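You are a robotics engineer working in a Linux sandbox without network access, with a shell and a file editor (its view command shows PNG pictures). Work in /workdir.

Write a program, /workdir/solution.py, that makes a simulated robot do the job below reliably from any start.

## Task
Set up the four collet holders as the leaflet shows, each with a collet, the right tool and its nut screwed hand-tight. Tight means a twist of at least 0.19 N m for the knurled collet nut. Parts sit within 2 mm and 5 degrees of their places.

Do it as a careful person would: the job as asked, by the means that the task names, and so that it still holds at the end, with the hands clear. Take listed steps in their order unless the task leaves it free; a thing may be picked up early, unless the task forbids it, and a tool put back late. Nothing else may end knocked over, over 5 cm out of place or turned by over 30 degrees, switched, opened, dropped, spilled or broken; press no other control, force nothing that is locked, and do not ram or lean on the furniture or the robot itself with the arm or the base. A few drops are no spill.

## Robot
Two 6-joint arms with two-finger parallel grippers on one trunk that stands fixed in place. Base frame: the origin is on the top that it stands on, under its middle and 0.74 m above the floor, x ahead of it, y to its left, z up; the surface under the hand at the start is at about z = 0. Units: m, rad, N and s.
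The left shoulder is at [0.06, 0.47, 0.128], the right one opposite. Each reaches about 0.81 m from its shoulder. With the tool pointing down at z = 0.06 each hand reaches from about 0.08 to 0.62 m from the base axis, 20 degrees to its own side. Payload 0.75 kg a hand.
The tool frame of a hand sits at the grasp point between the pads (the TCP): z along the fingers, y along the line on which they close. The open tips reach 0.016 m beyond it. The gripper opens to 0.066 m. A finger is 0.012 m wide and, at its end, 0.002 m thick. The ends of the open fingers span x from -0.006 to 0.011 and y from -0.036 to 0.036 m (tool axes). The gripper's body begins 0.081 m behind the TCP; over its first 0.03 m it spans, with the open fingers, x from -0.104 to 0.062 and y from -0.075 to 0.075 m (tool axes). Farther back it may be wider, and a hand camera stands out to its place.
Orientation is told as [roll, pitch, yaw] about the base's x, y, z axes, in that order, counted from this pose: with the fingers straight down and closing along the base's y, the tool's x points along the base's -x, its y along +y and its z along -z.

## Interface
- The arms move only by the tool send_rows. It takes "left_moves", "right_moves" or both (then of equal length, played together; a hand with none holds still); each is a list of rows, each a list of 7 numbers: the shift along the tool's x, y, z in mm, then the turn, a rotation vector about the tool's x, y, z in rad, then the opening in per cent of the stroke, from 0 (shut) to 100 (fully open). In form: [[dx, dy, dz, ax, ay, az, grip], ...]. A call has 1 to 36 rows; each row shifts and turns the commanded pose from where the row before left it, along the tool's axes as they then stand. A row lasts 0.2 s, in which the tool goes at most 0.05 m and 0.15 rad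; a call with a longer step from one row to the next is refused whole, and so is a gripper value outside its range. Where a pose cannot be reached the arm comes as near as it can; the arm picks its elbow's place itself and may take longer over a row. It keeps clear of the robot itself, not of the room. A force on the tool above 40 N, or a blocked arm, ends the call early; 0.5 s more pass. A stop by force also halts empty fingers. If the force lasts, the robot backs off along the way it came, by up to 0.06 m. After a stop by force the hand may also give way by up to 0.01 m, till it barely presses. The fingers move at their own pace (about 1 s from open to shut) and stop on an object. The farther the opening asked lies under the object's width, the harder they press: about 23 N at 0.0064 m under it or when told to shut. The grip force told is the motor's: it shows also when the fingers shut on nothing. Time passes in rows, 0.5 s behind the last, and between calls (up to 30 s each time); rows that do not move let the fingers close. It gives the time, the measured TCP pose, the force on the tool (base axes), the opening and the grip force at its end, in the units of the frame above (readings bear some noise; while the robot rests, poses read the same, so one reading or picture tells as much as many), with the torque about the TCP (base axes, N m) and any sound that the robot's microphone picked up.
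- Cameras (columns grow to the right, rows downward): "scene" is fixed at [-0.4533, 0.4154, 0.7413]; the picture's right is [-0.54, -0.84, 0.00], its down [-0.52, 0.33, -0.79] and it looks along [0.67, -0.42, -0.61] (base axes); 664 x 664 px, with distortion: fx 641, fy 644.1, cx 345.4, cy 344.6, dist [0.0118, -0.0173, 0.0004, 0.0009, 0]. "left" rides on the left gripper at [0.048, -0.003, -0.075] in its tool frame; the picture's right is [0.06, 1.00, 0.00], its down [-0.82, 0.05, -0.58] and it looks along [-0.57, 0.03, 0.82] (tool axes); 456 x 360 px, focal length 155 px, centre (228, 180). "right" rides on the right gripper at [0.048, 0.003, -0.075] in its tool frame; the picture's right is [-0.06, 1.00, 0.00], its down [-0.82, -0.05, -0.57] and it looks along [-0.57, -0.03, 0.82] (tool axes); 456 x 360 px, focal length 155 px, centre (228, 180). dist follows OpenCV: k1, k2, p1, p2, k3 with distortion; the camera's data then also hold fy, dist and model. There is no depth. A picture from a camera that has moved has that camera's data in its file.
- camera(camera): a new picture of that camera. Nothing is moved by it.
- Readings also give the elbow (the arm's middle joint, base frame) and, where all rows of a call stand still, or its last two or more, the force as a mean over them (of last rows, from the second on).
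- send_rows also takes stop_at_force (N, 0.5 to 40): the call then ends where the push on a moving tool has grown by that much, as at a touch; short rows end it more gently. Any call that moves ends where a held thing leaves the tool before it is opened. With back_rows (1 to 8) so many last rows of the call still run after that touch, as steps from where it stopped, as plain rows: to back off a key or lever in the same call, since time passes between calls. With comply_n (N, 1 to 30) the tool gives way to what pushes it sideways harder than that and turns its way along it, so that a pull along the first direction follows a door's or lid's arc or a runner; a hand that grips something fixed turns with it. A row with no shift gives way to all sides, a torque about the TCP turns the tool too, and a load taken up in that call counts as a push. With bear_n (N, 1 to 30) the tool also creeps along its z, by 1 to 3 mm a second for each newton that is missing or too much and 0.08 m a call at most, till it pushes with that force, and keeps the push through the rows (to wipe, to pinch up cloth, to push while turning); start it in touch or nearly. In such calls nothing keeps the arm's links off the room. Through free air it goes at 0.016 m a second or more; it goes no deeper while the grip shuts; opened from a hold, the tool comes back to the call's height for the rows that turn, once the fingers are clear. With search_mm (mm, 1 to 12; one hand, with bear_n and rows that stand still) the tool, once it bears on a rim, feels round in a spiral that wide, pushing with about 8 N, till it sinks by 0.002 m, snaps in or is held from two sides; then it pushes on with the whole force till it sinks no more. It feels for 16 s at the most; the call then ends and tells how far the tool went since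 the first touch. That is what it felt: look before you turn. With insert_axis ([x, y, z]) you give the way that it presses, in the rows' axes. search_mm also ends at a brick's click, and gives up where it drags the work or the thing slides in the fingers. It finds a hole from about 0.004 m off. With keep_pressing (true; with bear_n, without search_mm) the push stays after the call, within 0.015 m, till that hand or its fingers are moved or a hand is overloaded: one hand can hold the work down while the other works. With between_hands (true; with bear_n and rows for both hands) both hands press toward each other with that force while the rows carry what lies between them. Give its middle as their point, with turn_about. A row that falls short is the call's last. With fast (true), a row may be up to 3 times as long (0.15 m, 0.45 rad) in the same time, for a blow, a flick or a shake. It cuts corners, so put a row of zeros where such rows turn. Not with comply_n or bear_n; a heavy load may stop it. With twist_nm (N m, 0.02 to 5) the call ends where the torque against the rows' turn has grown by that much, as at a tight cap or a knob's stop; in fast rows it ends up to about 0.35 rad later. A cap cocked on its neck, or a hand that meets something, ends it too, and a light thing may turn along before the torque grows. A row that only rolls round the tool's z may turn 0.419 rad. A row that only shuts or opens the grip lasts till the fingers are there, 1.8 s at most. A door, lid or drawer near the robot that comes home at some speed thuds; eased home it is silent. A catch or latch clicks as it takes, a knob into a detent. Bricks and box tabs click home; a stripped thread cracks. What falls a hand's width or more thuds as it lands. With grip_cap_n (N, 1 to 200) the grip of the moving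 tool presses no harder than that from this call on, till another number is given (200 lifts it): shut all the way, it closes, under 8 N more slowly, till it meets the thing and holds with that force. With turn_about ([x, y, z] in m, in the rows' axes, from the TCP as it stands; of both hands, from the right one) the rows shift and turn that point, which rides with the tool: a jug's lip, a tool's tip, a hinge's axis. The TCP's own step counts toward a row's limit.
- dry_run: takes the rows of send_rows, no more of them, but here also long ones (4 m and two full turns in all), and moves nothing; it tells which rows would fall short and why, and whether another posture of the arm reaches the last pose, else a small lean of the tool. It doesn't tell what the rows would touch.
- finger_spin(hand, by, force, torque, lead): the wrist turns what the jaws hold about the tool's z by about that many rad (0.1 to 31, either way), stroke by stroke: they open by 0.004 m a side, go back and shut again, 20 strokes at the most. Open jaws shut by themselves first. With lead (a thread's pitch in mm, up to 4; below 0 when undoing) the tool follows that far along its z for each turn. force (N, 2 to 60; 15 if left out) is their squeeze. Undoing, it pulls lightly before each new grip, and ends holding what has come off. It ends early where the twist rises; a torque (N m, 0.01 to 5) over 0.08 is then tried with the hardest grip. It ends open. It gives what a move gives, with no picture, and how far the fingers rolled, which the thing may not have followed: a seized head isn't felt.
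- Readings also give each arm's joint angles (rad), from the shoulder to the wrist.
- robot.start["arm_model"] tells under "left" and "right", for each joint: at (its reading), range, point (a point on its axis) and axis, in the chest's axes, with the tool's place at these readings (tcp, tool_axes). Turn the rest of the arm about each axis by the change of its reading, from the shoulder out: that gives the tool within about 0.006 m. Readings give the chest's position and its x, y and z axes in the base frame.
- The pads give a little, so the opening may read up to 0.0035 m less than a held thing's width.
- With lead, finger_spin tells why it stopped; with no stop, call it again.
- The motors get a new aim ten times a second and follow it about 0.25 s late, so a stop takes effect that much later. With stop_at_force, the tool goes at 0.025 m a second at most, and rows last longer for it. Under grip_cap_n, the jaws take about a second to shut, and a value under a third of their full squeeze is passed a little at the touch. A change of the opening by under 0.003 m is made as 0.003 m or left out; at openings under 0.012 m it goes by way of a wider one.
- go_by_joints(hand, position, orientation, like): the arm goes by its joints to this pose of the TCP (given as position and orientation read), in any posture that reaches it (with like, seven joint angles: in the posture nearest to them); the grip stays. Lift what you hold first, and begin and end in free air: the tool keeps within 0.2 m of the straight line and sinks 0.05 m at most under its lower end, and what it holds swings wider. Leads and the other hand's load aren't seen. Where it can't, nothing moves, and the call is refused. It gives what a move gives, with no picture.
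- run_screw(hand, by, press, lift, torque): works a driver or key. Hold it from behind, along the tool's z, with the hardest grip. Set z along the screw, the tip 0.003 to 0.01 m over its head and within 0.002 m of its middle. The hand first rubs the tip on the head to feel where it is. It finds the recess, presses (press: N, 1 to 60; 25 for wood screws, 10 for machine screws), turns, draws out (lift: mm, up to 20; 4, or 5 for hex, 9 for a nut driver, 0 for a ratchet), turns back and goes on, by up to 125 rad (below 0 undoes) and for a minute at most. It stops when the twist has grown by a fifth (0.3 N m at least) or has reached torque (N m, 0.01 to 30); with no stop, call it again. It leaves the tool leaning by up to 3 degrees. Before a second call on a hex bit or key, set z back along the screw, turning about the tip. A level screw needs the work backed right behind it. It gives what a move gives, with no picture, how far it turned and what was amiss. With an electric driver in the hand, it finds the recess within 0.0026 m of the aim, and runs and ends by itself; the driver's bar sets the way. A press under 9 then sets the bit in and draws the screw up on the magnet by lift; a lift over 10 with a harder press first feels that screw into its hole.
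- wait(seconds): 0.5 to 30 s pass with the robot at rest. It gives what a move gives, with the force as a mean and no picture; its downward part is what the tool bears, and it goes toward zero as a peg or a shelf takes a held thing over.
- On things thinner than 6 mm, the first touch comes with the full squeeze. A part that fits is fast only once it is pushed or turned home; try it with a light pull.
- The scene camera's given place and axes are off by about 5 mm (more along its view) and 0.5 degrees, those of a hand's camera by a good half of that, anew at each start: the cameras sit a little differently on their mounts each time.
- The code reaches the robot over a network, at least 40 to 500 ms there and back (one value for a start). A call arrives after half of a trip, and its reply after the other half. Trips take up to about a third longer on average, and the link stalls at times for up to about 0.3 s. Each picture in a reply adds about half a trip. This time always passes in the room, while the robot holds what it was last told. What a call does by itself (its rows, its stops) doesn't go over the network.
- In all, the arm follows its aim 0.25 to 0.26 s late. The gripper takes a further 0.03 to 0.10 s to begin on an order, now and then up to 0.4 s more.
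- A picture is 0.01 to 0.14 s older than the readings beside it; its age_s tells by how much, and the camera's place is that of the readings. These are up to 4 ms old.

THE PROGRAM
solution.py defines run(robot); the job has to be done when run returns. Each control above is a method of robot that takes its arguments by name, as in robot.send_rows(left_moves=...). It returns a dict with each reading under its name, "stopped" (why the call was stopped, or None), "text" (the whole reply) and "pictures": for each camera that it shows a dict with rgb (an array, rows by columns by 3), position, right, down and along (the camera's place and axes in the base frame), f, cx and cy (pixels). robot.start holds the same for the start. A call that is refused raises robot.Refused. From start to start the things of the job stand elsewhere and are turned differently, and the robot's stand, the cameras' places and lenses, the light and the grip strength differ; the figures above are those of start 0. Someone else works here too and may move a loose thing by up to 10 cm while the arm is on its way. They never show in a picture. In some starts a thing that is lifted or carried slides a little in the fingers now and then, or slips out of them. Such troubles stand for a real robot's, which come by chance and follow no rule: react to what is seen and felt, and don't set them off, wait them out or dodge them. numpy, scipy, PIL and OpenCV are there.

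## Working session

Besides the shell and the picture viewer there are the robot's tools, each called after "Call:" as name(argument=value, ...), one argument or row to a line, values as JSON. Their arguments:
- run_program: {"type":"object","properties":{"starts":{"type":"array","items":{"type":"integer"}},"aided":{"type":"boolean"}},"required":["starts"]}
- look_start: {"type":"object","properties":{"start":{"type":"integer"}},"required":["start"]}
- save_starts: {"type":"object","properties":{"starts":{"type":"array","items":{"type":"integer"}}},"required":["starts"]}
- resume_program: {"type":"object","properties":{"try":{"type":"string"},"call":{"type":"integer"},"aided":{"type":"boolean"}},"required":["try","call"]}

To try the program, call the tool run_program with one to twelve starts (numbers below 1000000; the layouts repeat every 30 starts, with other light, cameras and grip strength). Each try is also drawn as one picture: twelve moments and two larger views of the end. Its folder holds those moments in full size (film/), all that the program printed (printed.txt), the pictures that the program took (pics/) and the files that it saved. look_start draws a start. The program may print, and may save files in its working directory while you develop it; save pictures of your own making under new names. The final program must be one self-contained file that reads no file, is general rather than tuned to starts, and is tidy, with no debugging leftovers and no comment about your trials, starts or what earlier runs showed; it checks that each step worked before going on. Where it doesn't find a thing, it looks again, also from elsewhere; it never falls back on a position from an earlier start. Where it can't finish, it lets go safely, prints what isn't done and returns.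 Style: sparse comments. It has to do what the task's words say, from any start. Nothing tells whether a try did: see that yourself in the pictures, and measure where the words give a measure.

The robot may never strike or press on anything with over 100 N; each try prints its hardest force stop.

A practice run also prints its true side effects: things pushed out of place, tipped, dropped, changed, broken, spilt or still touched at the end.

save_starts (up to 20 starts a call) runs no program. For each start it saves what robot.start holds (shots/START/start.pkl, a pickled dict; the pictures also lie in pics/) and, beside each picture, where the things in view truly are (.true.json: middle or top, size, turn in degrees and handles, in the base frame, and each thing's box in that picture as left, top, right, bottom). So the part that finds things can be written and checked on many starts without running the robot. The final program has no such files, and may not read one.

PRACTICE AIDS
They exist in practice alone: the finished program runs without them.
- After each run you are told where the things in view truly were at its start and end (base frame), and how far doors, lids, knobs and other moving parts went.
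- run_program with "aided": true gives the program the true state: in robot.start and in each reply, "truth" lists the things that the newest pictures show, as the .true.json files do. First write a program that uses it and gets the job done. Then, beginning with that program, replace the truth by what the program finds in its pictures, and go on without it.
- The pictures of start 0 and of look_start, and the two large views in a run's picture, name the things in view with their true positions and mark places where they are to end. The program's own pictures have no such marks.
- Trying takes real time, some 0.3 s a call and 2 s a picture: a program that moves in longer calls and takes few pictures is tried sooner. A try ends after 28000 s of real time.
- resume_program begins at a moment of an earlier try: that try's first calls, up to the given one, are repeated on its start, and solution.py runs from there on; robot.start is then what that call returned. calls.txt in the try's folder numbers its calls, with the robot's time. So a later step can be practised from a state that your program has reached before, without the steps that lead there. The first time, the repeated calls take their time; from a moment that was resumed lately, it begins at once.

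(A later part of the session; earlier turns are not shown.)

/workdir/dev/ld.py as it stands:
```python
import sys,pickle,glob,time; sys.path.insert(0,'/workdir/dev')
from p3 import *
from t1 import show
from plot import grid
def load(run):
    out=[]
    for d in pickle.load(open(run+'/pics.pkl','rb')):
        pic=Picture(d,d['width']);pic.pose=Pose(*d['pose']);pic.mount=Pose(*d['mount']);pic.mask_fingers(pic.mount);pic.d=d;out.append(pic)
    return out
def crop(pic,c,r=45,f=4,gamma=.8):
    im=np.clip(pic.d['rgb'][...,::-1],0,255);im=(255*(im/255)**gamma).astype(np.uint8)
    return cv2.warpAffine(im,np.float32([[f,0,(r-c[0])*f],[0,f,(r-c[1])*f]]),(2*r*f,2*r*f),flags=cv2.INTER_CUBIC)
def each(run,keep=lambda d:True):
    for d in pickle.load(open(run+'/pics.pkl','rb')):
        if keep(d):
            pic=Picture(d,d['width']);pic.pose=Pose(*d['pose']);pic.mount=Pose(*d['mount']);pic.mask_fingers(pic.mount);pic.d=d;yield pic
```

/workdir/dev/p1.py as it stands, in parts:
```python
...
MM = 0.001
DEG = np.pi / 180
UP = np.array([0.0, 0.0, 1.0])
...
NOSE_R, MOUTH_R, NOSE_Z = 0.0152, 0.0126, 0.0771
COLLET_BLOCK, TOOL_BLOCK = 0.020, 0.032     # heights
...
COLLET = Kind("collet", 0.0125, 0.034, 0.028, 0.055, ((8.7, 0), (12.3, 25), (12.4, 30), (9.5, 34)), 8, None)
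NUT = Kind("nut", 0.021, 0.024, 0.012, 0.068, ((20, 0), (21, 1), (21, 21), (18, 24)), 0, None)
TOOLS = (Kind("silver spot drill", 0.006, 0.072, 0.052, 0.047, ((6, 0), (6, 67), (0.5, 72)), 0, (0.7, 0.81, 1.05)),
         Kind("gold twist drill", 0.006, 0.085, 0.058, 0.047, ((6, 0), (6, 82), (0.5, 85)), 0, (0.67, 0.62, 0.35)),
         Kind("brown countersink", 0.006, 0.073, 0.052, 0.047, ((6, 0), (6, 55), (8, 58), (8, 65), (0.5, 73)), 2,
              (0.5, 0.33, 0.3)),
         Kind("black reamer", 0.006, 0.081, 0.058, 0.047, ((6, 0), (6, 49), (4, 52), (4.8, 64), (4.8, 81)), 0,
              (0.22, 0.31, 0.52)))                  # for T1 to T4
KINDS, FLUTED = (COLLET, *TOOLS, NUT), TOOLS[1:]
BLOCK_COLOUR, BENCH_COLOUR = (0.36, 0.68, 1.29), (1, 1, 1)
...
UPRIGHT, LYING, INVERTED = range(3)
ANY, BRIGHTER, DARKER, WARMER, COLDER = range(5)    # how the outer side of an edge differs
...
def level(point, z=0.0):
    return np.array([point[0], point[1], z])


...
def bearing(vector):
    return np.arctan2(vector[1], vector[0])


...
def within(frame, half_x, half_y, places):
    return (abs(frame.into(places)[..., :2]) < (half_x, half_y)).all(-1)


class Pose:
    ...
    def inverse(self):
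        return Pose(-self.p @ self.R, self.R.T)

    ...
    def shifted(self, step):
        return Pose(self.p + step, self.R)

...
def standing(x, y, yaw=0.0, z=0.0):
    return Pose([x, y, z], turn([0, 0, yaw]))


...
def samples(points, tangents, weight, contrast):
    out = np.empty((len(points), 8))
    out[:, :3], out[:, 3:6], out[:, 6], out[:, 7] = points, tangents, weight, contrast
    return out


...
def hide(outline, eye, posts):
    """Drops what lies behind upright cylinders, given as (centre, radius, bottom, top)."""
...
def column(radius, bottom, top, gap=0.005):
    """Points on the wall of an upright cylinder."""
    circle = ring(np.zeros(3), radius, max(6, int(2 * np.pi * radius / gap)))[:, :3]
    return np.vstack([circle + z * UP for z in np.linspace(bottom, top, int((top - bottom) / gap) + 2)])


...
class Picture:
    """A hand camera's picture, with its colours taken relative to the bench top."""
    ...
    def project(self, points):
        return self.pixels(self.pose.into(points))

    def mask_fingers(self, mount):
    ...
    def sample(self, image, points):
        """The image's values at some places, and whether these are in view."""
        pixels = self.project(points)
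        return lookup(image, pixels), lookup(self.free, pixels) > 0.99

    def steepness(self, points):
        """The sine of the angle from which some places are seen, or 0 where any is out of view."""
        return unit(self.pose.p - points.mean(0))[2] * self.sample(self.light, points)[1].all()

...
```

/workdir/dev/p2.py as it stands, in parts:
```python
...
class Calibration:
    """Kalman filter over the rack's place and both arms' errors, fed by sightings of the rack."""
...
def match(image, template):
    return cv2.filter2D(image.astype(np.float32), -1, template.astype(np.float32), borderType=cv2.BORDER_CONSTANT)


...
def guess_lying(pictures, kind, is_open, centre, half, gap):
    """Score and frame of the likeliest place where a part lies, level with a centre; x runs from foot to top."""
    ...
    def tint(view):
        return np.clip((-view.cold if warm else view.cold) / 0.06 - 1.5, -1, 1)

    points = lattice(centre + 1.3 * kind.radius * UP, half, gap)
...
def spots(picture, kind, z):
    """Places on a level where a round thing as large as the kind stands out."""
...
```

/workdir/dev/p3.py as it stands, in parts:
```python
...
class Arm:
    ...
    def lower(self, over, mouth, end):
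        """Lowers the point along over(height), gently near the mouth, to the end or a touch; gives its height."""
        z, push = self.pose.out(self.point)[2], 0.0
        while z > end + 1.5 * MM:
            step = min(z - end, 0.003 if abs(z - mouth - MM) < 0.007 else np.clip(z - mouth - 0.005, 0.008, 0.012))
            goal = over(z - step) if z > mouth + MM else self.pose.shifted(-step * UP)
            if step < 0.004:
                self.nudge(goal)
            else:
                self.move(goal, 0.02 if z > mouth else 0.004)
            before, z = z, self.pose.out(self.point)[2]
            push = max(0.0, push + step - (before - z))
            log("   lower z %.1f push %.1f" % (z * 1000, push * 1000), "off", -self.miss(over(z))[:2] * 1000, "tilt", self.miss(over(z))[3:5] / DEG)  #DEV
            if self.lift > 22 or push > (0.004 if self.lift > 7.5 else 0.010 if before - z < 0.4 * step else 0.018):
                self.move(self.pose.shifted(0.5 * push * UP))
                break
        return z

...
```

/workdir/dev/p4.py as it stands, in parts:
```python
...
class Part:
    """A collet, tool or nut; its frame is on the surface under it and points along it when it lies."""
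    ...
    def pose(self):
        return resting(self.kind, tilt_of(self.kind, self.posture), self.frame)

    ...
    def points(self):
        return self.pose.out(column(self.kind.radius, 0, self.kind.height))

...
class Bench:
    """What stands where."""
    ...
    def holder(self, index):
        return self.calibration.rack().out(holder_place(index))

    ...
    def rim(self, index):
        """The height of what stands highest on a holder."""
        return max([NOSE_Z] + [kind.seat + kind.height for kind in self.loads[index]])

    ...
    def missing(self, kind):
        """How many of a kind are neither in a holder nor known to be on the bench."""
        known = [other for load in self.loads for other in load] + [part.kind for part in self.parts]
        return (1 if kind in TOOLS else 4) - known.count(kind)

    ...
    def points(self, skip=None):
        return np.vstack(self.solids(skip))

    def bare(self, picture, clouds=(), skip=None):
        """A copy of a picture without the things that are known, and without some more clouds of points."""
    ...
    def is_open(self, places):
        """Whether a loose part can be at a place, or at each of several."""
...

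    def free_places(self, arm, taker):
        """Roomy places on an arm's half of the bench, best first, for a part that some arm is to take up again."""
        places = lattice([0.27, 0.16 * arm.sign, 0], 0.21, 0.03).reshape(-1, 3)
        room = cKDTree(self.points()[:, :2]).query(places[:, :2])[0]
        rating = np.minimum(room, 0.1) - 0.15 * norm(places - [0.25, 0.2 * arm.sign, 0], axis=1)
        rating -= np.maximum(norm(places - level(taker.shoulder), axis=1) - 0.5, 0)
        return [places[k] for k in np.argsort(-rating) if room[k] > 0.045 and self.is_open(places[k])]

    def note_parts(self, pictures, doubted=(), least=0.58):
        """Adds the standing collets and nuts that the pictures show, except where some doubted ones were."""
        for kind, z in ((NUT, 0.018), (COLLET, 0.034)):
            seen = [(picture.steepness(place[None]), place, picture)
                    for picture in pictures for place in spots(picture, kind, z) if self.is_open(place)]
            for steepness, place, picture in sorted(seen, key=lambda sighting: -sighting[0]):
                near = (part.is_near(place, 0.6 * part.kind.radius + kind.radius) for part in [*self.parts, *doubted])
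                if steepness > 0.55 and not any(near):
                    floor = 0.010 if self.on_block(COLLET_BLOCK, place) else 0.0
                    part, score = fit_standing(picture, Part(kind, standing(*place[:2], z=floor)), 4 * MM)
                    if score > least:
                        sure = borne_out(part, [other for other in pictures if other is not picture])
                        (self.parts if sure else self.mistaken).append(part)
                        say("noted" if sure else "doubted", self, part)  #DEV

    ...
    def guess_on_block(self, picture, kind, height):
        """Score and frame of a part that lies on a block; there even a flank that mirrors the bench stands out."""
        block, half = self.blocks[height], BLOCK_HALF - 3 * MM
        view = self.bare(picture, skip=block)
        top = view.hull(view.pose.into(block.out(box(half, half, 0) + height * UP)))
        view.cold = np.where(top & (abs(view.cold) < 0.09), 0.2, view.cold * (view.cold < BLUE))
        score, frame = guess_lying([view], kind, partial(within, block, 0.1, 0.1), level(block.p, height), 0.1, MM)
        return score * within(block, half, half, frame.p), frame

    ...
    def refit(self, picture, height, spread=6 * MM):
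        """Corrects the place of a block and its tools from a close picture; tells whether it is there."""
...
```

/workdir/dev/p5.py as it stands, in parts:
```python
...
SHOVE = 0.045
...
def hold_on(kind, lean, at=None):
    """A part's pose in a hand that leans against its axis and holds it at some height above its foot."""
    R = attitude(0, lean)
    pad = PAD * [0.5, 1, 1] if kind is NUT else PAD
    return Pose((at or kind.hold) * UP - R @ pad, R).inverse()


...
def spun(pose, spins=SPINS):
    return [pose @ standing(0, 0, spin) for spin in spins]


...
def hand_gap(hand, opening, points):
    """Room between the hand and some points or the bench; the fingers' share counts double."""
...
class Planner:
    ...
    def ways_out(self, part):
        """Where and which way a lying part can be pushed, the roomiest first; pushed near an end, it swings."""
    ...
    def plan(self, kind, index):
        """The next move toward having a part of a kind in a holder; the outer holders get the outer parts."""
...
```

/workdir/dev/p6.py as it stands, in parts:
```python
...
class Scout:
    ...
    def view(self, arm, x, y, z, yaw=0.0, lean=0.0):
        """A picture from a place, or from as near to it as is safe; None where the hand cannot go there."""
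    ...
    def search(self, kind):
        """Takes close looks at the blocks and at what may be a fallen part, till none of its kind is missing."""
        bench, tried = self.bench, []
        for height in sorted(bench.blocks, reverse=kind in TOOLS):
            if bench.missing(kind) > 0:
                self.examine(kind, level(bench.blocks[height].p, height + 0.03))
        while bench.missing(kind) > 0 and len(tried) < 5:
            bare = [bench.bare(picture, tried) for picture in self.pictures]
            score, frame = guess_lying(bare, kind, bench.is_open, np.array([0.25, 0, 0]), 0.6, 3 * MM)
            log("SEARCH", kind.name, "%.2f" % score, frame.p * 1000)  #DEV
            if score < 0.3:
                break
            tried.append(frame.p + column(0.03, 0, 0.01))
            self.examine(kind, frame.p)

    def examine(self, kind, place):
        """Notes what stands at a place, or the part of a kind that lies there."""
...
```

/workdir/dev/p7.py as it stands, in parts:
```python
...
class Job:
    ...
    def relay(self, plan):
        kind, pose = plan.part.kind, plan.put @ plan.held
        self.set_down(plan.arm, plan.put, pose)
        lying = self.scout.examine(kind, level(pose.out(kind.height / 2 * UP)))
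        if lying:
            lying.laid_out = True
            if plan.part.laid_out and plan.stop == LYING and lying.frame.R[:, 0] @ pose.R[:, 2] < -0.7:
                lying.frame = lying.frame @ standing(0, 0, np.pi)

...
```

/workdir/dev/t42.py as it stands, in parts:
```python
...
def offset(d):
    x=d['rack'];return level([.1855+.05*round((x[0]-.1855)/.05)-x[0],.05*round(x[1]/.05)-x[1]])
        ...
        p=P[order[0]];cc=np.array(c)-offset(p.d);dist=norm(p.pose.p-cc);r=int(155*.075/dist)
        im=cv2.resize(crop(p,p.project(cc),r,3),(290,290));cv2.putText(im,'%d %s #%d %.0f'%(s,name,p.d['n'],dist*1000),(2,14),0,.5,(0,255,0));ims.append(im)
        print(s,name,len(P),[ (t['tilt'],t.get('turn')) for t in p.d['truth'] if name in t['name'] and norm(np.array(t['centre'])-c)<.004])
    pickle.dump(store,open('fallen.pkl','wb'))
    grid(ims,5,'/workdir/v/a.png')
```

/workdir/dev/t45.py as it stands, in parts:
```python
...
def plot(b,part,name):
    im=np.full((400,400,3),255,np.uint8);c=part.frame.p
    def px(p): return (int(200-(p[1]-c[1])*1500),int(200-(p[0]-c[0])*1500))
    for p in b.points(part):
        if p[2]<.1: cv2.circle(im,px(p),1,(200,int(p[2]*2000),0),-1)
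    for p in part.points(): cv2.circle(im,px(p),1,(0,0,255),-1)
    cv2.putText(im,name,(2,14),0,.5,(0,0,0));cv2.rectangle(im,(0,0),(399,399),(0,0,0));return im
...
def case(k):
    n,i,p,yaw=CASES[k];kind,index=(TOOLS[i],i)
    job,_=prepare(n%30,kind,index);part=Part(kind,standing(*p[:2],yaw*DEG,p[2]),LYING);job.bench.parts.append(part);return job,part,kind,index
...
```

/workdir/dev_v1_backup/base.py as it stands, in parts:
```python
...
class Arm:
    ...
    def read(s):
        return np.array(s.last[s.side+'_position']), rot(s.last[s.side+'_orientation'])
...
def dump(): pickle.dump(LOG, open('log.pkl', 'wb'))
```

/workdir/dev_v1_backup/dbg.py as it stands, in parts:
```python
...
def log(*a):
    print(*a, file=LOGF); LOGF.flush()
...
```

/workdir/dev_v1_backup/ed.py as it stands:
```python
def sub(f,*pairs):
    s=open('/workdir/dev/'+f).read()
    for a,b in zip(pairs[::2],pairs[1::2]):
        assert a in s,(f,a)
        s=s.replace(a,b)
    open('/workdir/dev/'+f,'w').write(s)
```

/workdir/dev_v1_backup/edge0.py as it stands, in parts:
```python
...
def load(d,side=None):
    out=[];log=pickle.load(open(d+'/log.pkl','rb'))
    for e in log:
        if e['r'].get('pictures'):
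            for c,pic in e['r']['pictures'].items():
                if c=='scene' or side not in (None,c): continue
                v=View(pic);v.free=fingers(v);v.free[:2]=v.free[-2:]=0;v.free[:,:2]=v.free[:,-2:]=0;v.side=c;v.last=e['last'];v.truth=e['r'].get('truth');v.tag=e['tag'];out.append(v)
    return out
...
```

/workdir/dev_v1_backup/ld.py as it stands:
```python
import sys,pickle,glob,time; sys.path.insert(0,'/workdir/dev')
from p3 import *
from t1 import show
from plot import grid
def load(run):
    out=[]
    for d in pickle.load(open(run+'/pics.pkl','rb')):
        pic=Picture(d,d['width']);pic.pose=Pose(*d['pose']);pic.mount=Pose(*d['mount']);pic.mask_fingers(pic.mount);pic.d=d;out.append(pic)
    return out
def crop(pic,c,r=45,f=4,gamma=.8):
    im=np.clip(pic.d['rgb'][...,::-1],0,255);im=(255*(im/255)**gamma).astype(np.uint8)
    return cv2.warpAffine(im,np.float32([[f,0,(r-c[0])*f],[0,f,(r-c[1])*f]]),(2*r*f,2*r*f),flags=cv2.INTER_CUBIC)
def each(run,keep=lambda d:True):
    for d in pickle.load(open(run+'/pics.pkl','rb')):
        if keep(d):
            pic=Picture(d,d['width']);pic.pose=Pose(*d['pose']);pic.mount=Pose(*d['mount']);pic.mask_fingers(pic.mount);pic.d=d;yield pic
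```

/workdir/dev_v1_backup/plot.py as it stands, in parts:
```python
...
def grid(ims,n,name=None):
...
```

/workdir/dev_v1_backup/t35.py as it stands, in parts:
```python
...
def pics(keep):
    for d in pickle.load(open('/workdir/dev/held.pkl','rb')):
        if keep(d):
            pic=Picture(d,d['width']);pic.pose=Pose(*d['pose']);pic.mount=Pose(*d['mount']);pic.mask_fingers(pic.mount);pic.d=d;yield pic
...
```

```bash
cd /workdir; g(){ grep -E "^(PLAN.*posture 1|PLAN shove|TROUBLE|LYING $2.*score 0\.[5-9]|TRUTH noted.*mine [89])" runs/027_start$1/log.txt | cut -c1-140 | grep -i -E "$2|$3" | head -$4; echo; }; g 62 brown counter 4; g 70 brown counter 6; g 70 silver spot 3; g 24 silver spot 5; g 78 black reamer 8; g 78 silver spot 9; grep -E "^(SEARCH|LYING) nut" runs/027_start68/log.txt | head -14 | cut -c1-80; grep -E "^(SEARCH|LYING) black" runs/027_start78/log.txt | tail -12 | cut -c1-80; python3 - <<'E'
import pickle
for s,name in ((491,'spot'),):
    last=None
    for d in pickle.load(open('runs/027_start%d/pics.pkl'%s,'rb')):
        for t in d['truth'] or []:
            if name in t['name'] and t['centre']!=last: last=t['centre'];print(d['n'],last,t['tilt'])
E
```

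```text
TROUBLE brown countersink 2 the brown countersink slipped out
LYING brown countersink score 0.77 [ 320. -124.    0.] 74.48451336700703
TRUTH noted countersink centre-mine [-0.13 -0.13 -0.27] tilt 88 mine 88 at [0.324, -0.125, 0.007]
TROUBLE brown countersink 2 no brown countersink is within reach

TROUBLE brown countersink 2 the brown countersink slipped out
LYING brown countersink score 0.67 [ 365. -352.    0.] 117.45634800181878
TRUTH noted countersink centre-mine [ 3.11 -3.51 -0.27] tilt 88 mine 88 at [0.368, -0.353, 0.007]
TROUBLE brown countersink 2 no brown countersink is within reach
LYING brown countersink score 0.68 [ 365. -352.    0.] 120.32113697747288
TRUTH noted countersink centre-mine [ 3.11 -3.51 -0.27] tilt 88 mine 88 at [0.368, -0.353, 0.007]

TROUBLE silver spot drill 0 the silver spot drill slipped out
LYING silver spot drill score 0.71 [ 385. -345.    0.] -87.84504731285898
TRUTH noted spot drill centre-mine [1.1  3.45 4.  ] tilt 98 mine 90 at [0.386, -0.339, 0.01]

TROUBLE silver spot drill 0 the silver spot drill slipped out
LYING silver spot drill score 0.69 [ 446. -252.    0.] -93.57462526416718
TRUTH noted spot drill centre-mine [-1.1   3.89 -0.  ] tilt 90 mine 90 at [0.442, -0.25, 0.006]
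TROUBLE silver spot drill 0 no silver spot drill is within reach
LYING silver spot drill score 0.65 [ 447. -251.    0.] -93.57462526416718

TROUBLE black reamer 3 the black reamer slipped out
TROUBLE black reamer 3 the black reamer was missed
LYING black reamer score 0.52 [ 102.75 -248.3    32.  ] -125.08730399636244
TROUBLE black reamer 3 no black reamer was found
TROUBLE black reamer 3 no black reamer was found
LYING black reamer score 0.61 [ 164.08 -236.69   32.  ] -87.84504731285898
TRUTH noted reamer centre-mine [-44.74  14.94   0.  ] tilt 90 mine 90 at [0.124, -0.222, 0.038]
TROUBLE black reamer 3 no black reamer was found

TROUBLE silver spot drill 0 the silver spot drill slipped out
TROUBLE silver spot drill 0 the silver spot drill was missed
LYING silver spot drill score 0.81 [ 166.54 -232.73   32.  ] 94.53803619658584
TRUTH noted spot drill centre-mine [-2.19  1.98  0.  ] tilt 90 mine 90 at [0.169, -0.231, 0.038]
PLAN silver spot drill 0 right posture 1 stop 1 lean -86 at [ 166.54 -232.73   32.  ] take [-151.09    0.     -4.  ] put [89.61  0.   -4.  ]
LYING silver spot drill score 0.89 [ 301. -340.    0.] -62.06194653197192
TRUTH noted spot drill centre-mine [-1.66 -1.75 -0.  ] tilt 90 mine 90 at [0.304, -0.342, 0.006]
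PLAN silver spot drill 0 right posture 1 stop None lean -46 at [ 301. -340.    0.] take [ 93.85   0.   -44.  ] put [111.37   0.    46.  ] ga

LYING nut score 0.55 [184. 162.   0.] 51.56620156177409
LYING nut score 0.51 [126. 250.   0.] 17.1887338539247
LYING nut score 0.00 [279.16 237.57  20.  ] -19.09011189716018
LYING nut score 0.00 [ 326.71 -248.29   32.  ] 17.1887338539247
SEARCH nut 0.62 [ -8. 585.   0.]
LYING nut score 0.00 [112. 465.   0.] -56.33236858066366
SEARCH nut 0.61 [   1. -585.    0.]
LYING nut score 0.00 [ 121. -705.    0.] -56.33236858066366
SEARCH nut 0.46 [ -5. 591.   0.]
LYING nut score 0.00 [115. 471.   0.] -56.33236858066366
SEARCH nut 0.45 [127. 252.   0.]
LYING nut score 0.53 [125. 249.   0.] -165.19434965552009
SEARCH nut 0.44 [   1. -588.    0.]
LYING nut score 0.00 [ 121. -708.    0.] -56.33236858066366
LYING black reamer score 0.00 [ 177. -618.    0.] -53.46757960500956
SEARCH black reamer 0.37 [379. 120.   0.]
LYING black reamer score 0.00 [380. 190.   0.] 88.8084582452776
LYING black reamer score 0.44 [  79.84 -283.2     0.  ] -96.43941423982129
LYING black reamer score 0.26 [193.39 212.4    0.  ] 91.67324722093171
SEARCH black reamer 0.45 [ 457. -162.    0.]
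SEARCH black reamer 0.39 [ 532. -165.    0.]
SEARCH black reamer 0.37 [ 130. -324.    0.]
LYING black reamer score 0.40 [ 123.84 -223.77   32.  ] -119.35772604505424
SEARCH black reamer 0.37 [-47. -21.   0.]
SEARCH black reamer 0.37 [379. 168.   0.]
LYING black reamer score 0.42 [381. 109.   0.] 88.8084582452776
5 [0.385, -0.33, 0.043] 0
411 [0.385, -0.331, 0.043] 0
499 [0.385, -0.33, 0.043] 0
501 [0.383, -0.332, 0.088] 0
511 [0.63, -0.223, 0.006] 90
```

```bash
cd /workdir/dev; cat > t48.py <<'E'
from ld import *
from t42 import offset
CASES=[(62,'counter',[0.324,-0.125,0.007]),(70,'counter',[0.368,-0.353,0.007]),(24,'spot',[0.442,-0.25,0.006]),(78,'reamer',[0.124,-0.222,0.038]),(68,'nut',[0.136,0.247,0.021]),(31,'collet',[0.266,0.231,0.011]),(64,'reamer',[0.116,-0.191,0.073]),(70,'spot',[0.379,-0.311,0.006])]
ims=[];store={}
for s,name,c in CASES:
    c=np.array(c)
    P=list(each('/workdir/runs/027_start%d'%s,lambda d:any(name in t['name'] and norm(np.array(t['centre'])-c)<.004 for t in d['truth'] or [])))
    sc=[p.steepness((c-offset(p.d))[None])**2/norm(p.pose.p-c) for p in P];order=np.argsort(sc)[::-1]
    store[s,name]=(c,[P[i].d for i in order[:25] if sc[i]>0])
    p=P[order[0]];cc=c-offset(p.d);dist=norm(p.pose.p-cc);r=int(155*.09/dist)
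    im=cv2.resize(crop(p,p.project(cc),r,3),(300,300));cv2.putText(im,'%d %s #%d %.0f'%(s,name,p.d['n'],dist*1000),(2,14),0,.5,(0,255,0));ims.append(im);del P
pickle.dump(store,open('fallen2.pkl','wb'));grid(ims,4,'/workdir/v/a.png')
E
OMP_NUM_THREADS=1 timeout 500 python3 t48.py
```

```text
(no output)
```

View /workdir/v/a.png

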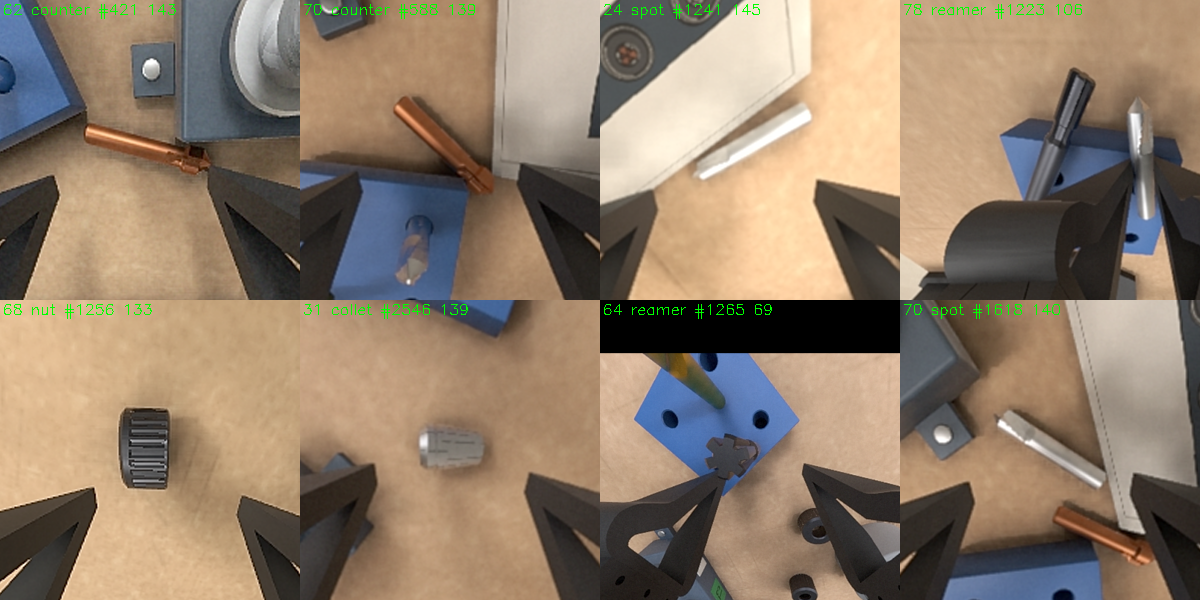

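```bash
cd /workdir; cat > dev/t49.py <<'E'
import pickle,re,glob,numpy as np
for run in "017_start5 019_start19 019_start28 020_start21 020_start4 020_start54 026_start31 026_start62 026_start68 026_start86 027_start24 027_start31 027_start86".split():
    L=open(f'runs/{run}/log.txt').read().split('\n');P=None
    for i,l in enumerate(L):
        if l.startswith('TROUBLE') and ('held thing' in l or 'slipped' in l) and not any(x.startswith('DROP ') for x in L[i-4:i]):
            m=[re.match(r'  #(\d+) .* p \[(.*?)\]',x) for x in L[i-3:i]];m=[x for x in m if x][-1];n=int(m[1])
            g=[x for x in L[:i] if x.startswith('TRUTH gripped')][-1];name=re.match(r'TRUTH gripped (.*) centre',g)[1];at=np.array(eval(g.split(' at ')[1]))
            P=P or [(d['n'],d['truth']) for d in pickle.load(open(f'runs/{run}/pics.pkl','rb'))]
            before={tuple(t['centre']) for k,T in P if k<n for t in T or [] if t['name']==name}
            after=[(t['centre'],t['tilt']) for k,T in P if n<k<n+110 for t in T or [] if t['name']==name and (tuple(t['centre']) not in before or np.linalg.norm(t['centre']-at)<.002)]
            after=sorted({(tuple(c),t) for c,t in after},key=lambda a:np.linalg.norm(a[0]-at))[:1]
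            print(run,name[:8],'from',at,'hand',np.round(eval('['+','.join(m[2].split())+']')),'->',after)
E
timeout 500 python3 dev/t49.py
```

```text
017_start5 knurled  from [0.147 0.178 0.012] hand [132. 176. 159.] -> [((0.104, 0.198, 0.012), 0)]
019_start19 knurled  from [ 0.015 -0.094  0.013] hand [ 18. -99.  64.] -> [((0.014, -0.095, 0.012), 0)]
019_start28 reamer from [ 0.391 -0.284  0.048] hand [ 338. -120.  107.] -> [((0.336, -0.12, 0.088), 3)]
019_start28 spot dri from [ 0.444 -0.288  0.043] hand [332. 117. 132.] -> [((0.335, 0.12, 0.083), 0)]
020_start21 knurled  from [0.215 0.024 0.012] hand [214.  22.  62.] -> [((0.217, 0.031, 0.012), 0)]
020_start4 twist dr from [ 0.128 -0.26   0.05 ] hand [ 122. -260.  123.] -> [((0.128, -0.26, 0.05), 0)]
020_start54 knurled  from [ 0.097 -0.06   0.012] hand [ 98. -66. 191.] -> [((0.147, -0.057, 0.012), 0)]
026_start31 knurled  from [0.148 0.074 0.012] hand [154.  68. 118.] -> [((0.133, 0.054, 0.012), 0)]
026_start62 collet from [0.179 0.285 0.017] hand [184. 260. 161.] -> [((0.164, 0.277, 0.011), 82)]
026_start62 twist dr from [ 0.255 -0.258  0.05 ] hand [ 244. -249.  228.] -> [((0.255, -0.257, 0.05), 0)]
026_start68 knurled  from [0.193 0.003 0.012] hand [186.  -6. 201.] -> [((0.171, -0.005, 0.012), 0)]
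026_start68 knurled  from [0.178 0.192 0.012] hand [169. 184.  78.] -> [((0.179, 0.212, 0.057), 0)]
026_start86 twist dr from [ 0.095 -0.217  0.006] hand [  66. -208.  150.] -> [((0.081, -0.224, 0.006), 90)]
027_start24 counters from [ 0.116 -0.279  0.007] hand [ 117. -286.   52.] -> [((0.121, -0.267, 0.007), 88)]
027_start31 collet from [0.279 0.243 0.017] hand [279. 240. 178.] -> [((0.266, 0.231, 0.011), 82)]
027_start31 collet from [0.139 0.319 0.027] hand [136. 319.  92.] -> [((0.14, 0.319, 0.027), 0)]
027_start86 twist dr from [ 0.059 -0.209  0.006] hand [  52. -203.   58.] -> [((0.064, -0.199, 0.006), 90)]
027_start86 twist dr from [ 0.065 -0.197  0.006] hand [  59. -191.   60.] -> [((0.057, -0.193, 0.006), 90)]
027_start86 knurled  from [0.228 0.084 0.012] hand [213.  91. 178.] -> [((0.173, 0.148, 0.012), 180)]
```

```bash
cd /workdir/dev; python3 - <<'E'
from ed import sub
sub('p2.py','''        return np.clip((-view.cold if warm else view.cold) / 0.06 - 1.5, -1, 1)
''','''        hue = (-view.cold if warm else view.cold) / 0.06 - 1.5
        return np.clip(np.maximum(hue, (DARKT - view.light) / 0.06) if kind in DARK else hue, -1, 1)
''')
sub('p1.py',"KINDS, FLUTED = (COLLET, *TOOLS, NUT), TOOLS[1:]","KINDS, FLUTED, DARK = (COLLET, *TOOLS, NUT), TOOLS[1:], (TOOLS[3], NUT)\nDARKT = 0.4")
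E
cat > t50.py <<'E'
import builtins;builtins.log=builtins.say=builtins.trace=lambda *a,**k:None
from ld import *
from t42 import offset
import p2,p4
from p4 import *
NAMES={'collet':COLLET,'knurled collet nut':NUT,**{k.name.split(' ',1)[1]:k for k in TOOLS}}
KN={'spot':TOOLS[0],'twist':TOOLS[1],'counter':TOOLS[2],'reamer':TOOLS[3],'collet':COLLET,'nut':NUT}
def mk(d):
    pic=Picture(d,d['width']);pic.pose=Pose(*d['pose']);pic.mount=Pose(*d['mount']);pic.mask_fingers(pic.mount);pic.d=d;return pic
def bench_of(d):
    cal=Calibration();cal.x[:3]=d['rack'];b=Bench(cal)
    for t in d['truth']:
        c=np.array(t['centre'])-offset(d);key=[k for k in t if 'yaw' in k or 'turn' in k]
        if 'block' in t['name']: b.blocks[TOOL_BLOCK if 'tool' in t['name'] else COLLET_BLOCK]=standing(*c[:2],t[key[0]]*DEG)
        elif t['name']=='leaflet': b.leaflet=standing(*c[:2],(t[key[0]]%180-90)*DEG)@standing(-.0965,0)
        elif t['name'] in NAMES and t['tilt']<10: k=NAMES[t['name']];b.parts.append(Part(k,standing(*c[:2],z=c[2]-k.height/2)))
    return b
if __name__=='__main__':
  for f,key in [('fallen2.pkl',(68,'nut')),('fallen2.pkl',(78,'reamer')),('fallen.pkl',(64,'reamer')),('fallen2.pkl',(31,'collet'))]:
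    c,D=pickle.load(open(f,'rb'))[key];kind=KN[key[1]];n=0
    for d in D:
        if d['width']<.06: continue
        pic=mk(d);b=bench_of(d);cc=c-offset(d);o=[]
        if pic.steepness(cc+column(.03,0,.001))<.7: continue
        for t in (-9,.33,.4,.47):
            p2.DARKT=t
            if cc[2]>.03: b.refit(pic,TOOL_BLOCK);s,fr=b.guess_on_block(pic,kind,TOOL_BLOCK)
            else: s,fr=guess_lying([b.bare(pic)],kind,b.is_open,level(cc),.12,MM)
            o.append('%.2f e%2.0f %4.0f'%(s,1000*norm((fr.p-cc)[:2]),bearing(fr.R[:,0])/DEG))
        print(key,d['n'],'%.0f'%(1000*norm(pic.pose.p-cc)),' | '.join(o),'light %.2f cold %.2f'%tuple(np.median(pic.sample(im,cc+column(.003,0,.001))[0]) for im in(pic.light,pic.cold)),flush=True);n+=1
        if n==4: break
E
OMP_NUM_THREADS=1 timeout 500 python3 t50.py
```

```text
(68, 'nut') 1256 133 0.85 e 3   17 | 0.89 e 2   17 | 0.89 e 2 -165 | 0.86 e 2 -165 light 0.38 cold 0.27
(68, 'nut') 1558 133 0.87 e 3   17 | 0.90 e 2 -162 | 0.89 e 2 -165 | 0.85 e 2 -165 light 0.35 cold 0.27
(68, 'nut') 1160 130 0.85 e 1   17 | 0.90 e 1   17 | 0.91 e 1   17 | 0.89 e 1   17 light 0.39 cold 0.26
(68, 'nut') 1426 304 0.80 e 2   20 | 0.89 e 0   17 | 0.91 e 0   17 | 0.91 e 0   17 light 0.41 cold 0.25
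(78, 'reamer') 1690 201 0.00 e 3   57 | 0.00 e 3   57 | 0.00 e 3   57 | 0.00 e 3   57 light 0.41 cold 0.26
(78, 'reamer') 795 199 0.00 e 2   57 | 0.00 e 2   57 | 0.00 e 2   57 | 0.00 e 3   57 light 0.45 cold 0.26
(78, 'reamer') 1140 199 0.00 e 2   57 | 0.00 e 3   57 | 0.00 e 3   57 | 0.00 e 3   57 light 0.40 cold 0.25
(78, 'reamer') 1466 200 0.00 e 2   57 | 0.00 e 2   57 | 0.00 e 3   57 | 0.00 e 3   57 light 0.46 cold 0.26
(64, 'reamer') 313 139 0.93 e 1   23 | 0.91 e 1   23 | 0.89 e 1   23 | 0.86 e 1   20 light 0.42 cold 0.27
(64, 'reamer') 396 139 0.91 e 1   23 | 0.91 e 1   23 | 0.89 e 1   23 | 0.85 e 1   23 light 0.39 cold 0.27
(64, 'reamer') 932 141 0.91 e 1   23 | 0.90 e 1   20 | 0.88 e 1   20 | 0.83 e 1   20 light 0.40 cold 0.28
(64, 'reamer') 833 140 0.91 e 1   23 | 0.90 e 1   23 | 0.88 e 1   20 | 0.82 e 1   20 light 0.39 cold 0.28
(31, 'collet') 2546 139 0.90 e 1 -134 | 0.90 e 1 -134 | 0.90 e 1 -134 | 0.90 e 1 -134 light 0.79 cold 0.21
(31, 'collet') 966 314 0.87 e 2 -134 | 0.87 e 2 -134 | 0.87 e 2 -134 | 0.87 e 2 -134 light 0.80 cold 0.20
(31, 'collet') 2414 315 0.89 e 3 -134 | 0.89 e 3 -134 | 0.89 e 3 -134 | 0.89 e 3 -134 light 0.82 cold 0.19
(31, 'collet') 688 316 0.88 e 2 -134 | 0.88 e 2 -134 | 0.88 e 2 -134 | 0.88 e 2 -134 light 0.84 cold 0.21
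```

```bash
cd /workdir/dev; python3 - <<'E'
from ed import sub
sub('p2.py','''        hue = (-view.cold if warm else view.cold) / 0.06 - 1.5
        return np.clip(np.maximum(hue, (DARKT - view.light) / 0.06) if kind in DARK else hue, -1, 1)
''','''        return np.clip((-view.cold if warm else view.cold) / 0.06 - 1.5, -1, 1)
''')
sub('p1.py',"KINDS, FLUTED, DARK = (COLLET, *TOOLS, NUT), TOOLS[1:], (TOOLS[3], NUT)\nDARKT = 0.4","KINDS, FLUTED = (COLLET, *TOOLS, NUT), TOOLS[1:]")
E
cd ..; sed -n '/^DROP nut/,$p' runs/027_start68/log.txt | grep -E "^(TRUTH (noted|doubted)|SURVEY|LYING|SEARCH|TROUBLE|PLAN)" | cut -c1-130 | head -30; echo;  sed -n '/^DROP collet/,$p' runs/027_start31/log.txt | grep -E "^(TRUTH (noted|doubted) collet|SURVEY|LYING|SEARCH|TROUBLE|PLAN)" | cut -c1-130 | sed -n '14,40p'
```

```text
TROUBLE nut 1 the nut slipped out
TRUTH noted knurled collet nut centre-mine [-1.13  2.14  0.02] tilt 0 mine 0 at [0.192, -0.145, 0.012]
TRUTH noted knurled collet nut centre-mine [ 0.54  1.23 -0.27] tilt 180 mine 180 at [0.138, 0.034, 0.012]
TRUTH noted knurled collet nut centre-mine [0.26 0.35 0.05] tilt 0 mine 0 at [0.386, -0.217, 0.012]
SURVEY missing [0, 0, 0, 0, 0, 0]
PLAN nut 1 right posture 0 stop None lean 10 at [ 183.73 -143.58   -0.02] take [  5.76   0.   -10.  ] put [ -2.64   0.   -10.  ] g
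PLAN nut 2 right posture 0 stop None lean -0 at [ 376.34 -213.79   -0.05] take [-98.83   0.     0.  ] put [-28.32   0.     0.  ] g
PLAN nut 3 left posture 2 stop 1 lean -136 at [128.06  36.33   0.27] take [ 21.33   0.   -44.  ] put [119.05   0.    36.  ] gaps 2
TRUTH noted collet centre-mine [2.28 2.48 4.  ] tilt 90 mine 0 at [0.194, 0.159, 0.021]
LYING nut score 0.55 [184. 162.   0.] 51.56620156177409
TRUTH noted knurled collet nut centre-mine [0.95 0.41 0.  ] tilt 90 mine 90 at [0.194, 0.159, 0.021]
PLAN nut 3 left posture 1 stop 0 lean -46 at [184. 162.   0.] take [-61.17   0.   -44.  ] put [-149.62    0.     36.  ] gaps 16 15
TRUTH noted knurled collet nut centre-mine [ 0.36  0.71 -2.24] tilt 180 mine 180 at [0.19, 0.006, 0.012]
PLAN nut 3 left posture 2 stop 1 lean -136 at [180.58   8.69   2.24] take [ 30.68   0.   -44.  ] put [88.42  0.   36.  ] gaps 14 1
TRUTH noted collet centre-mine [1.68 3.63 3.8 ] tilt 90 mine 0 at [0.136, 0.247, 0.021]
LYING nut score 0.51 [126. 250.   0.] 17.1887338539247
TROUBLE nut 3 no nut was found
TRUTH noted collet centre-mine [6.09 2.3  3.83] tilt 90 mine 0 at [0.136, 0.247, 0.021]
TRUTH noted collet centre-mine [-153.16  -84.47   54.48] tilt 0 mine 0 at [0.335, 0.12, 0.072]
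LYING nut score 0.00 [279.16 237.57  20.  ] -19.09011189716018
LYING nut score 0.00 [ 326.71 -248.29   32.  ] 17.1887338539247
SEARCH nut 0.62 [ -8. 585.   0.]
LYING nut score 0.00 [112. 465.   0.] -56.33236858066366
SEARCH nut 0.61 [   1. -585.    0.]
LYING nut score 0.00 [ 121. -705.    0.] -56.33236858066366
SEARCH nut 0.46 [ -5. 591.   0.]
LYING nut score 0.00 [115. 471.   0.] -56.33236858066366
SEARCH nut 0.45 [127. 252.   0.]
LYING nut score 0.53 [125. 249.   0.] -165.19434965552009
SEARCH nut 0.44 [   1. -588.    0.]

SURVEY missing [0, 0, 0, 0, 0, 0]
PLAN collet 1 left posture 0 stop None lean -0 at [135.1  319.88   9.72] take [3.37 0.   0.  ] put [52.18  0.    0.  ] gaps 21 16
TROUBLE collet 1 stopped in row 5 (left hand): the held thing left the tool; the commanded pose is now the measured one
TRUTH noted collet centre-mine [2.66 2.29 0.29] tilt 0 mine 0 at [0.14, 0.319, 0.027]
LYING collet score 0.30 [311.09  57.74   0.  ] -179.51829453379068
LYING collet score 0.51 [ 235.78 -168.79    0.  ] -4.7661670188896
LYING collet score 0.00 [253.41 248.06  20.  ] 34.377467707849405
TRUTH noted collet centre-mine [-39.97  10.3   54.97] tilt 0 mine 0 at [0.235, -0.04, 0.072]
SURVEY missing [0, 0, 0, 0, 0, 0]
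PLAN collet 1 left posture 0 stop None lean -0 at [139.62 320.16   9.71] take [1.99 0.   0.  ] put [52.13  0.    0.  ] gaps 20 16
PLAN collet 0 right posture 0 stop None lean 30 at [277.68 -46.84   0.03] take [117.47   0.   -30.  ] put [-43.53   0.   -30.  ] g
TROUBLE collet 0 the collet is not where it was
LYING collet score 0.30 [283.68  19.16   0.  ] 83.07888029396938
LYING collet score 0.30 [284.09 -43.26   0.  ] 85.94366926962348
LYING collet score 0.51 [ 235.78 -169.79    0.  ] 0.0
LYING collet score 0.00 [253.73 246.73  20.  ] 37.242256683503506
TRUTH noted collet centre-mine [-42.79  11.8   54.93] tilt 0 mine 0 at [0.235, -0.04, 0.072]
SURVEY missing [0, 0, 0, 0, 0, 0]
PLAN collet 0 left posture 0 stop None lean -0 at [280.55 -48.6    0.07] take [-112.8    0.     0. ] put [47.66  0.    0.  ] gaps 
TROUBLE collet 0 the collet is not where it was
TRUTH doubted collet centre-mine [-35.99 -29.85  54.93] tilt 0 mine 0 at [0.235, -0.04, 0.072]
LYING collet score 0.30 [300.76 -51.95   0.  ] 108.86198107485642
LYING collet score 0.30 [308.55  -2.6    0.  ] -179.51829453379068
LYING collet score 0.30 [283.68  16.16   0.  ] 83.07888029396938
LYING collet score 0.30 [284.09 -44.26   0.  ] 83.07888029396938
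LYING collet score 0.51 [ 241.78 -168.79    0.  ] -173.78871658248246
LYING collet score 0.00 [254.54 248.04  20.  ] 34.377467707849405
```

```bash
cd /workdir/dev; python3 - <<'E'
from ed import sub
sub('p4.py','''        for kind, z in ((NUT, 0.018), (COLLET, 0.034)):
            seen = [(picture.steepness(place[None]), place, picture)
                    for picture in pictures for place in spots(picture, kind, z) if self.is_open(place)]
''','''        for kind, z in ((NUT, 0.018), (COLLET, 0.034)):
            if all(kind in load for load in self.loads):
                continue
            seen = [(picture.steepness(place[None]), place, picture) for picture in pictures
                    for place in spots(picture, kind, z) if self.is_open(place) and not self.is_hidden(place, picture)]
''',
'''    def free_places(self''','''    def is_hidden(self, place, picture):
        posts = [(self.holder(index), NOSE_R, 0, self.rim(index)) for index in range(4)]
        return not hide(samples([place], UP, 1, ANY), picture.pose.p, posts)[0, 6]

    def free_places(self''',
"return score * within(block, half, half, frame.p), frame","return score * within(block, half + 6 * MM, half + 6 * MM, frame.p), frame")
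sub('p6.py','''        """Takes close looks at the blocks and at what may be a fallen part, till none of its kind is missing."""
        bench, tried = self.bench, []
        for height in sorted(bench.blocks, reverse=kind in TOOLS):
            if bench.missing(kind) > 0:
                self.examine(kind, level(bench.blocks[height].p, height + 0.03))
        while bench.missing(kind) > 0 and len(tried) < 5:
            bare = [bench.bare(picture, tried) for picture in self.pictures]
            score, frame = guess_lying(bare, kind, bench.is_open, np.array([0.25, 0, 0]), 0.6, 3 * MM)
            log("SEARCH", kind.name, "%.2f" % score, frame.p * 1000)  #DEV
            if score < 0.3:
                break
            tried.append(frame.p + column(0.03, 0, 0.01))
            self.examine(kind, frame.p)
''','''        """Looks for a fallen part: near where it was taken up, on the blocks, then all over the bench."""
        bench, tried = self.bench, []

        def scan(centre, half):
            bare = [bench.bare(picture, tried) for picture in self.pictures]
            score, frame = guess_lying(bare, kind, bench.is_open, level(centre), half, 3 * MM)
            log("SEARCH", kind.name, half, "%.2f" % score, frame.p * 1000)  #DEV
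            if score > 0.3:
                tried.append(frame.p + column(0.03, 0, 0.01))
                self.examine(kind, frame.p)

        looks = 2 * [partial(scan, part.frame.p, 0.18) for part in bench.lifted if part.kind is kind][-1:]
        looks += [partial(self.examine, kind, level(block.p, height + 0.03)) for height, block in bench.blocks.items()]
        for look in looks + 5 * [partial(scan, [0.25, 0], 0.6)]:
            if bench.missing(kind) > 0:
                look()
''')
sub('p7.py','''            if plan.part.laid_out and plan.stop == LYING and lying.frame.R[:, 0] @ pose.R[:, 2] < -0.7:''',
'''            known = plan.part.laid_out or plan.part.posture != LYING
            if known and plan.stop == LYING and lying.frame.R[:, 0] @ pose.R[:, 2] < -0.7:''')
sub('p3.py','''            if self.lift > 22 or push > (0.004 if self.lift > 7.5 else 0.010 if before - z < 0.4 * step else 0.018):
''','''            enough = 0.002 if self.lift > 15 else 0.004 if self.lift > 7.5 else 0.010 if before - z < 0.4 * step else 0.018
            if self.lift > 22 or push > enough:
''')
E
grep -n -A3 "enough = " p3.py | awk '{print length($0)}'
cat > t46.py <<'E'
from t45 import *
CASES[:]=[(62,2,[.324,-.125,0],74.5),(70,2,[.368,-.353,0],118),(24,0,[.442,-.25,0],-93),(70,0,[.379,-.311,0],-64),(31,0,[.191,-.147,0],88)]
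if __name__=='__main__':
 ims=[]
 for k in range(5):
  job,part,kind,index=case(k);P=job.planner;others=job.bench.points(part);ims.append(plot(job.bench,part,str(CASES[k][0])));print(CASES[k])
  for touch,way in P.ways_out(part):
    best=[]
    for back in (.013,.009,.02):
      start, stroke = standing(*(touch - back * way)[:2], bearing(way)), (SHOVE + back - 0.005) * way
      swept = np.vstack([part.points(), *(others - share * stroke for share in np.linspace(0, 1, 5))])
      swept=swept[norm(swept-start.p,axis=1)<.25]
      for lean in (0,15,-15,25,-25,35,-35):
        tips=hold_on(kind,lean*DEG,.009)
        g=[min(hand_gap((p@tips.inverse()).shifted(z*UP),0,swept) for z in (0,.015,.035)) for p in spun(start)]
        best.append((round(max(g)*1000,1),back,lean,np.argmax(g)*15))
    print('  ',(touch-part.frame.p)[:2]*1000,way[:2]*10,[tuple(map(float,b)) for b in sorted(best)[-2:]],flush=True)
 from plot import grid
 grid(ims,5,'/workdir/v/a.png')
E
OMP_NUM_THREADS=1 timeout 550 python3 t46.py
```

```text
127
51
65
25
(62, 2, [0.324, -0.125, 0], 74.5)
   [-6.  2.] [10. -3.] [(0.0, 0.02, 25.0, 0.0), (0.0, 0.02, 35.0, 0.0)]
   [ 3. 32.] [10. -3.] [(0.0, 0.02, 25.0, 0.0), (0.0, 0.02, 35.0, 0.0)]
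   [-14. -29.] [10. -3.] [(0.0, 0.02, 25.0, 0.0), (0.0, 0.02, 35.0, 0.0)]
   [-10. -35.] [ 3. 10.] [(0.1, 0.009, 35.0, 90.0), (1.5, 0.013, 35.0, 105.0)]
(70, 2, [0.368, -0.353, 0], 118)
   [ 17. -32.] [-5.  9.] [(0.0, 0.02, 25.0, 0.0), (0.0, 0.02, 35.0, 0.0)]
   [  9. -30.] [9. 5.] [(0.0, 0.02, 25.0, 0.0), (0.0, 0.02, 35.0, 0.0)]
   [-17.  32.] [ 5. -9.] [(0.0, 0.02, 25.0, 0.0), (0.0, 0.02, 35.0, 0.0)]
   [-20.  25.] [9. 5.] [(0.0, 0.02, 25.0, 0.0), (0.0, 0.02, 35.0, 0.0)]
(24, 0, [0.442, -0.25, 0], -93)
   [ 6. -0.] [-10.   1.] [(0.0, 0.02, 25.0, 0.0), (0.0, 0.02, 35.0, 0.0)]
   [  4. -31.] [-10.   1.] [(0.0, 0.02, 25.0, 0.0), (0.0, 0.02, 35.0, 0.0)]
   [ 8. 31.] [-10.   1.] [(0.0, 0.02, 25.0, 0.0), (0.0, 0.02, 35.0, 0.0)]
   [ 2. 36.] [ -1. -10.] [(0.0, 0.02, 25.0, 0.0), (0.0, 0.02, 35.0, 0.0)]
   [ -2. -36.] [ 1. 10.] [(4.2, 0.013, 25.0, 270.0), (4.2, 0.02, 25.0, 270.0)]
(70, 0, [0.379, -0.311, 0], -64)
   [-8. 30.] [-9. -4.] [(0.0, 0.02, 25.0, 0.0), (0.0, 0.02, 35.0, 0.0)]
   [ 19. -25.] [-9. -4.] [(0.0, 0.02, 25.0, 0.0), (0.0, 0.02, 35.0, 0.0)]
   [5. 3.] [-9. -4.] [(0.0, 0.02, 25.0, 0.0), (0.0, 0.02, 35.0, 0.0)]
   [ 16. -32.] [-4.  9.] [(0.0, 0.02, 25.0, 0.0), (0.0, 0.02, 35.0, 0.0)]
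   [  8. -30.] [9. 4.] [(0.0, 0.02, 25.0, 0.0), (0.0, 0.02, 35.0, 0.0)]
   [-19.  25.] [9. 4.] [(0.0, 0.02, 25.0, 0.0), (0.0, 0.02, 35.0, 0.0)]
(31, 0, [0.191, -0.147, 0], 88)
   [ 6. -0.] [-10.   0.] [(0.0, 0.02, 25.0, 0.0), (0.0, 0.02, 35.0, 0.0)]
   [ 7. 31.] [-10.   0.] [(0.0, 0.02, 25.0, 0.0), (0.0, 0.02, 35.0, 0.0)]
   [  5. -31.] [-10.   0.] [(2.7, 0.009, 25.0, 270.0), (2.7, 0.013, 25.0, 270.0)]
   [ -1. -36.] [ 0. 10.] [(3.5, 0.013, -25.0, 75.0), (4.2, 0.013, -35.0, 75.0)]
```

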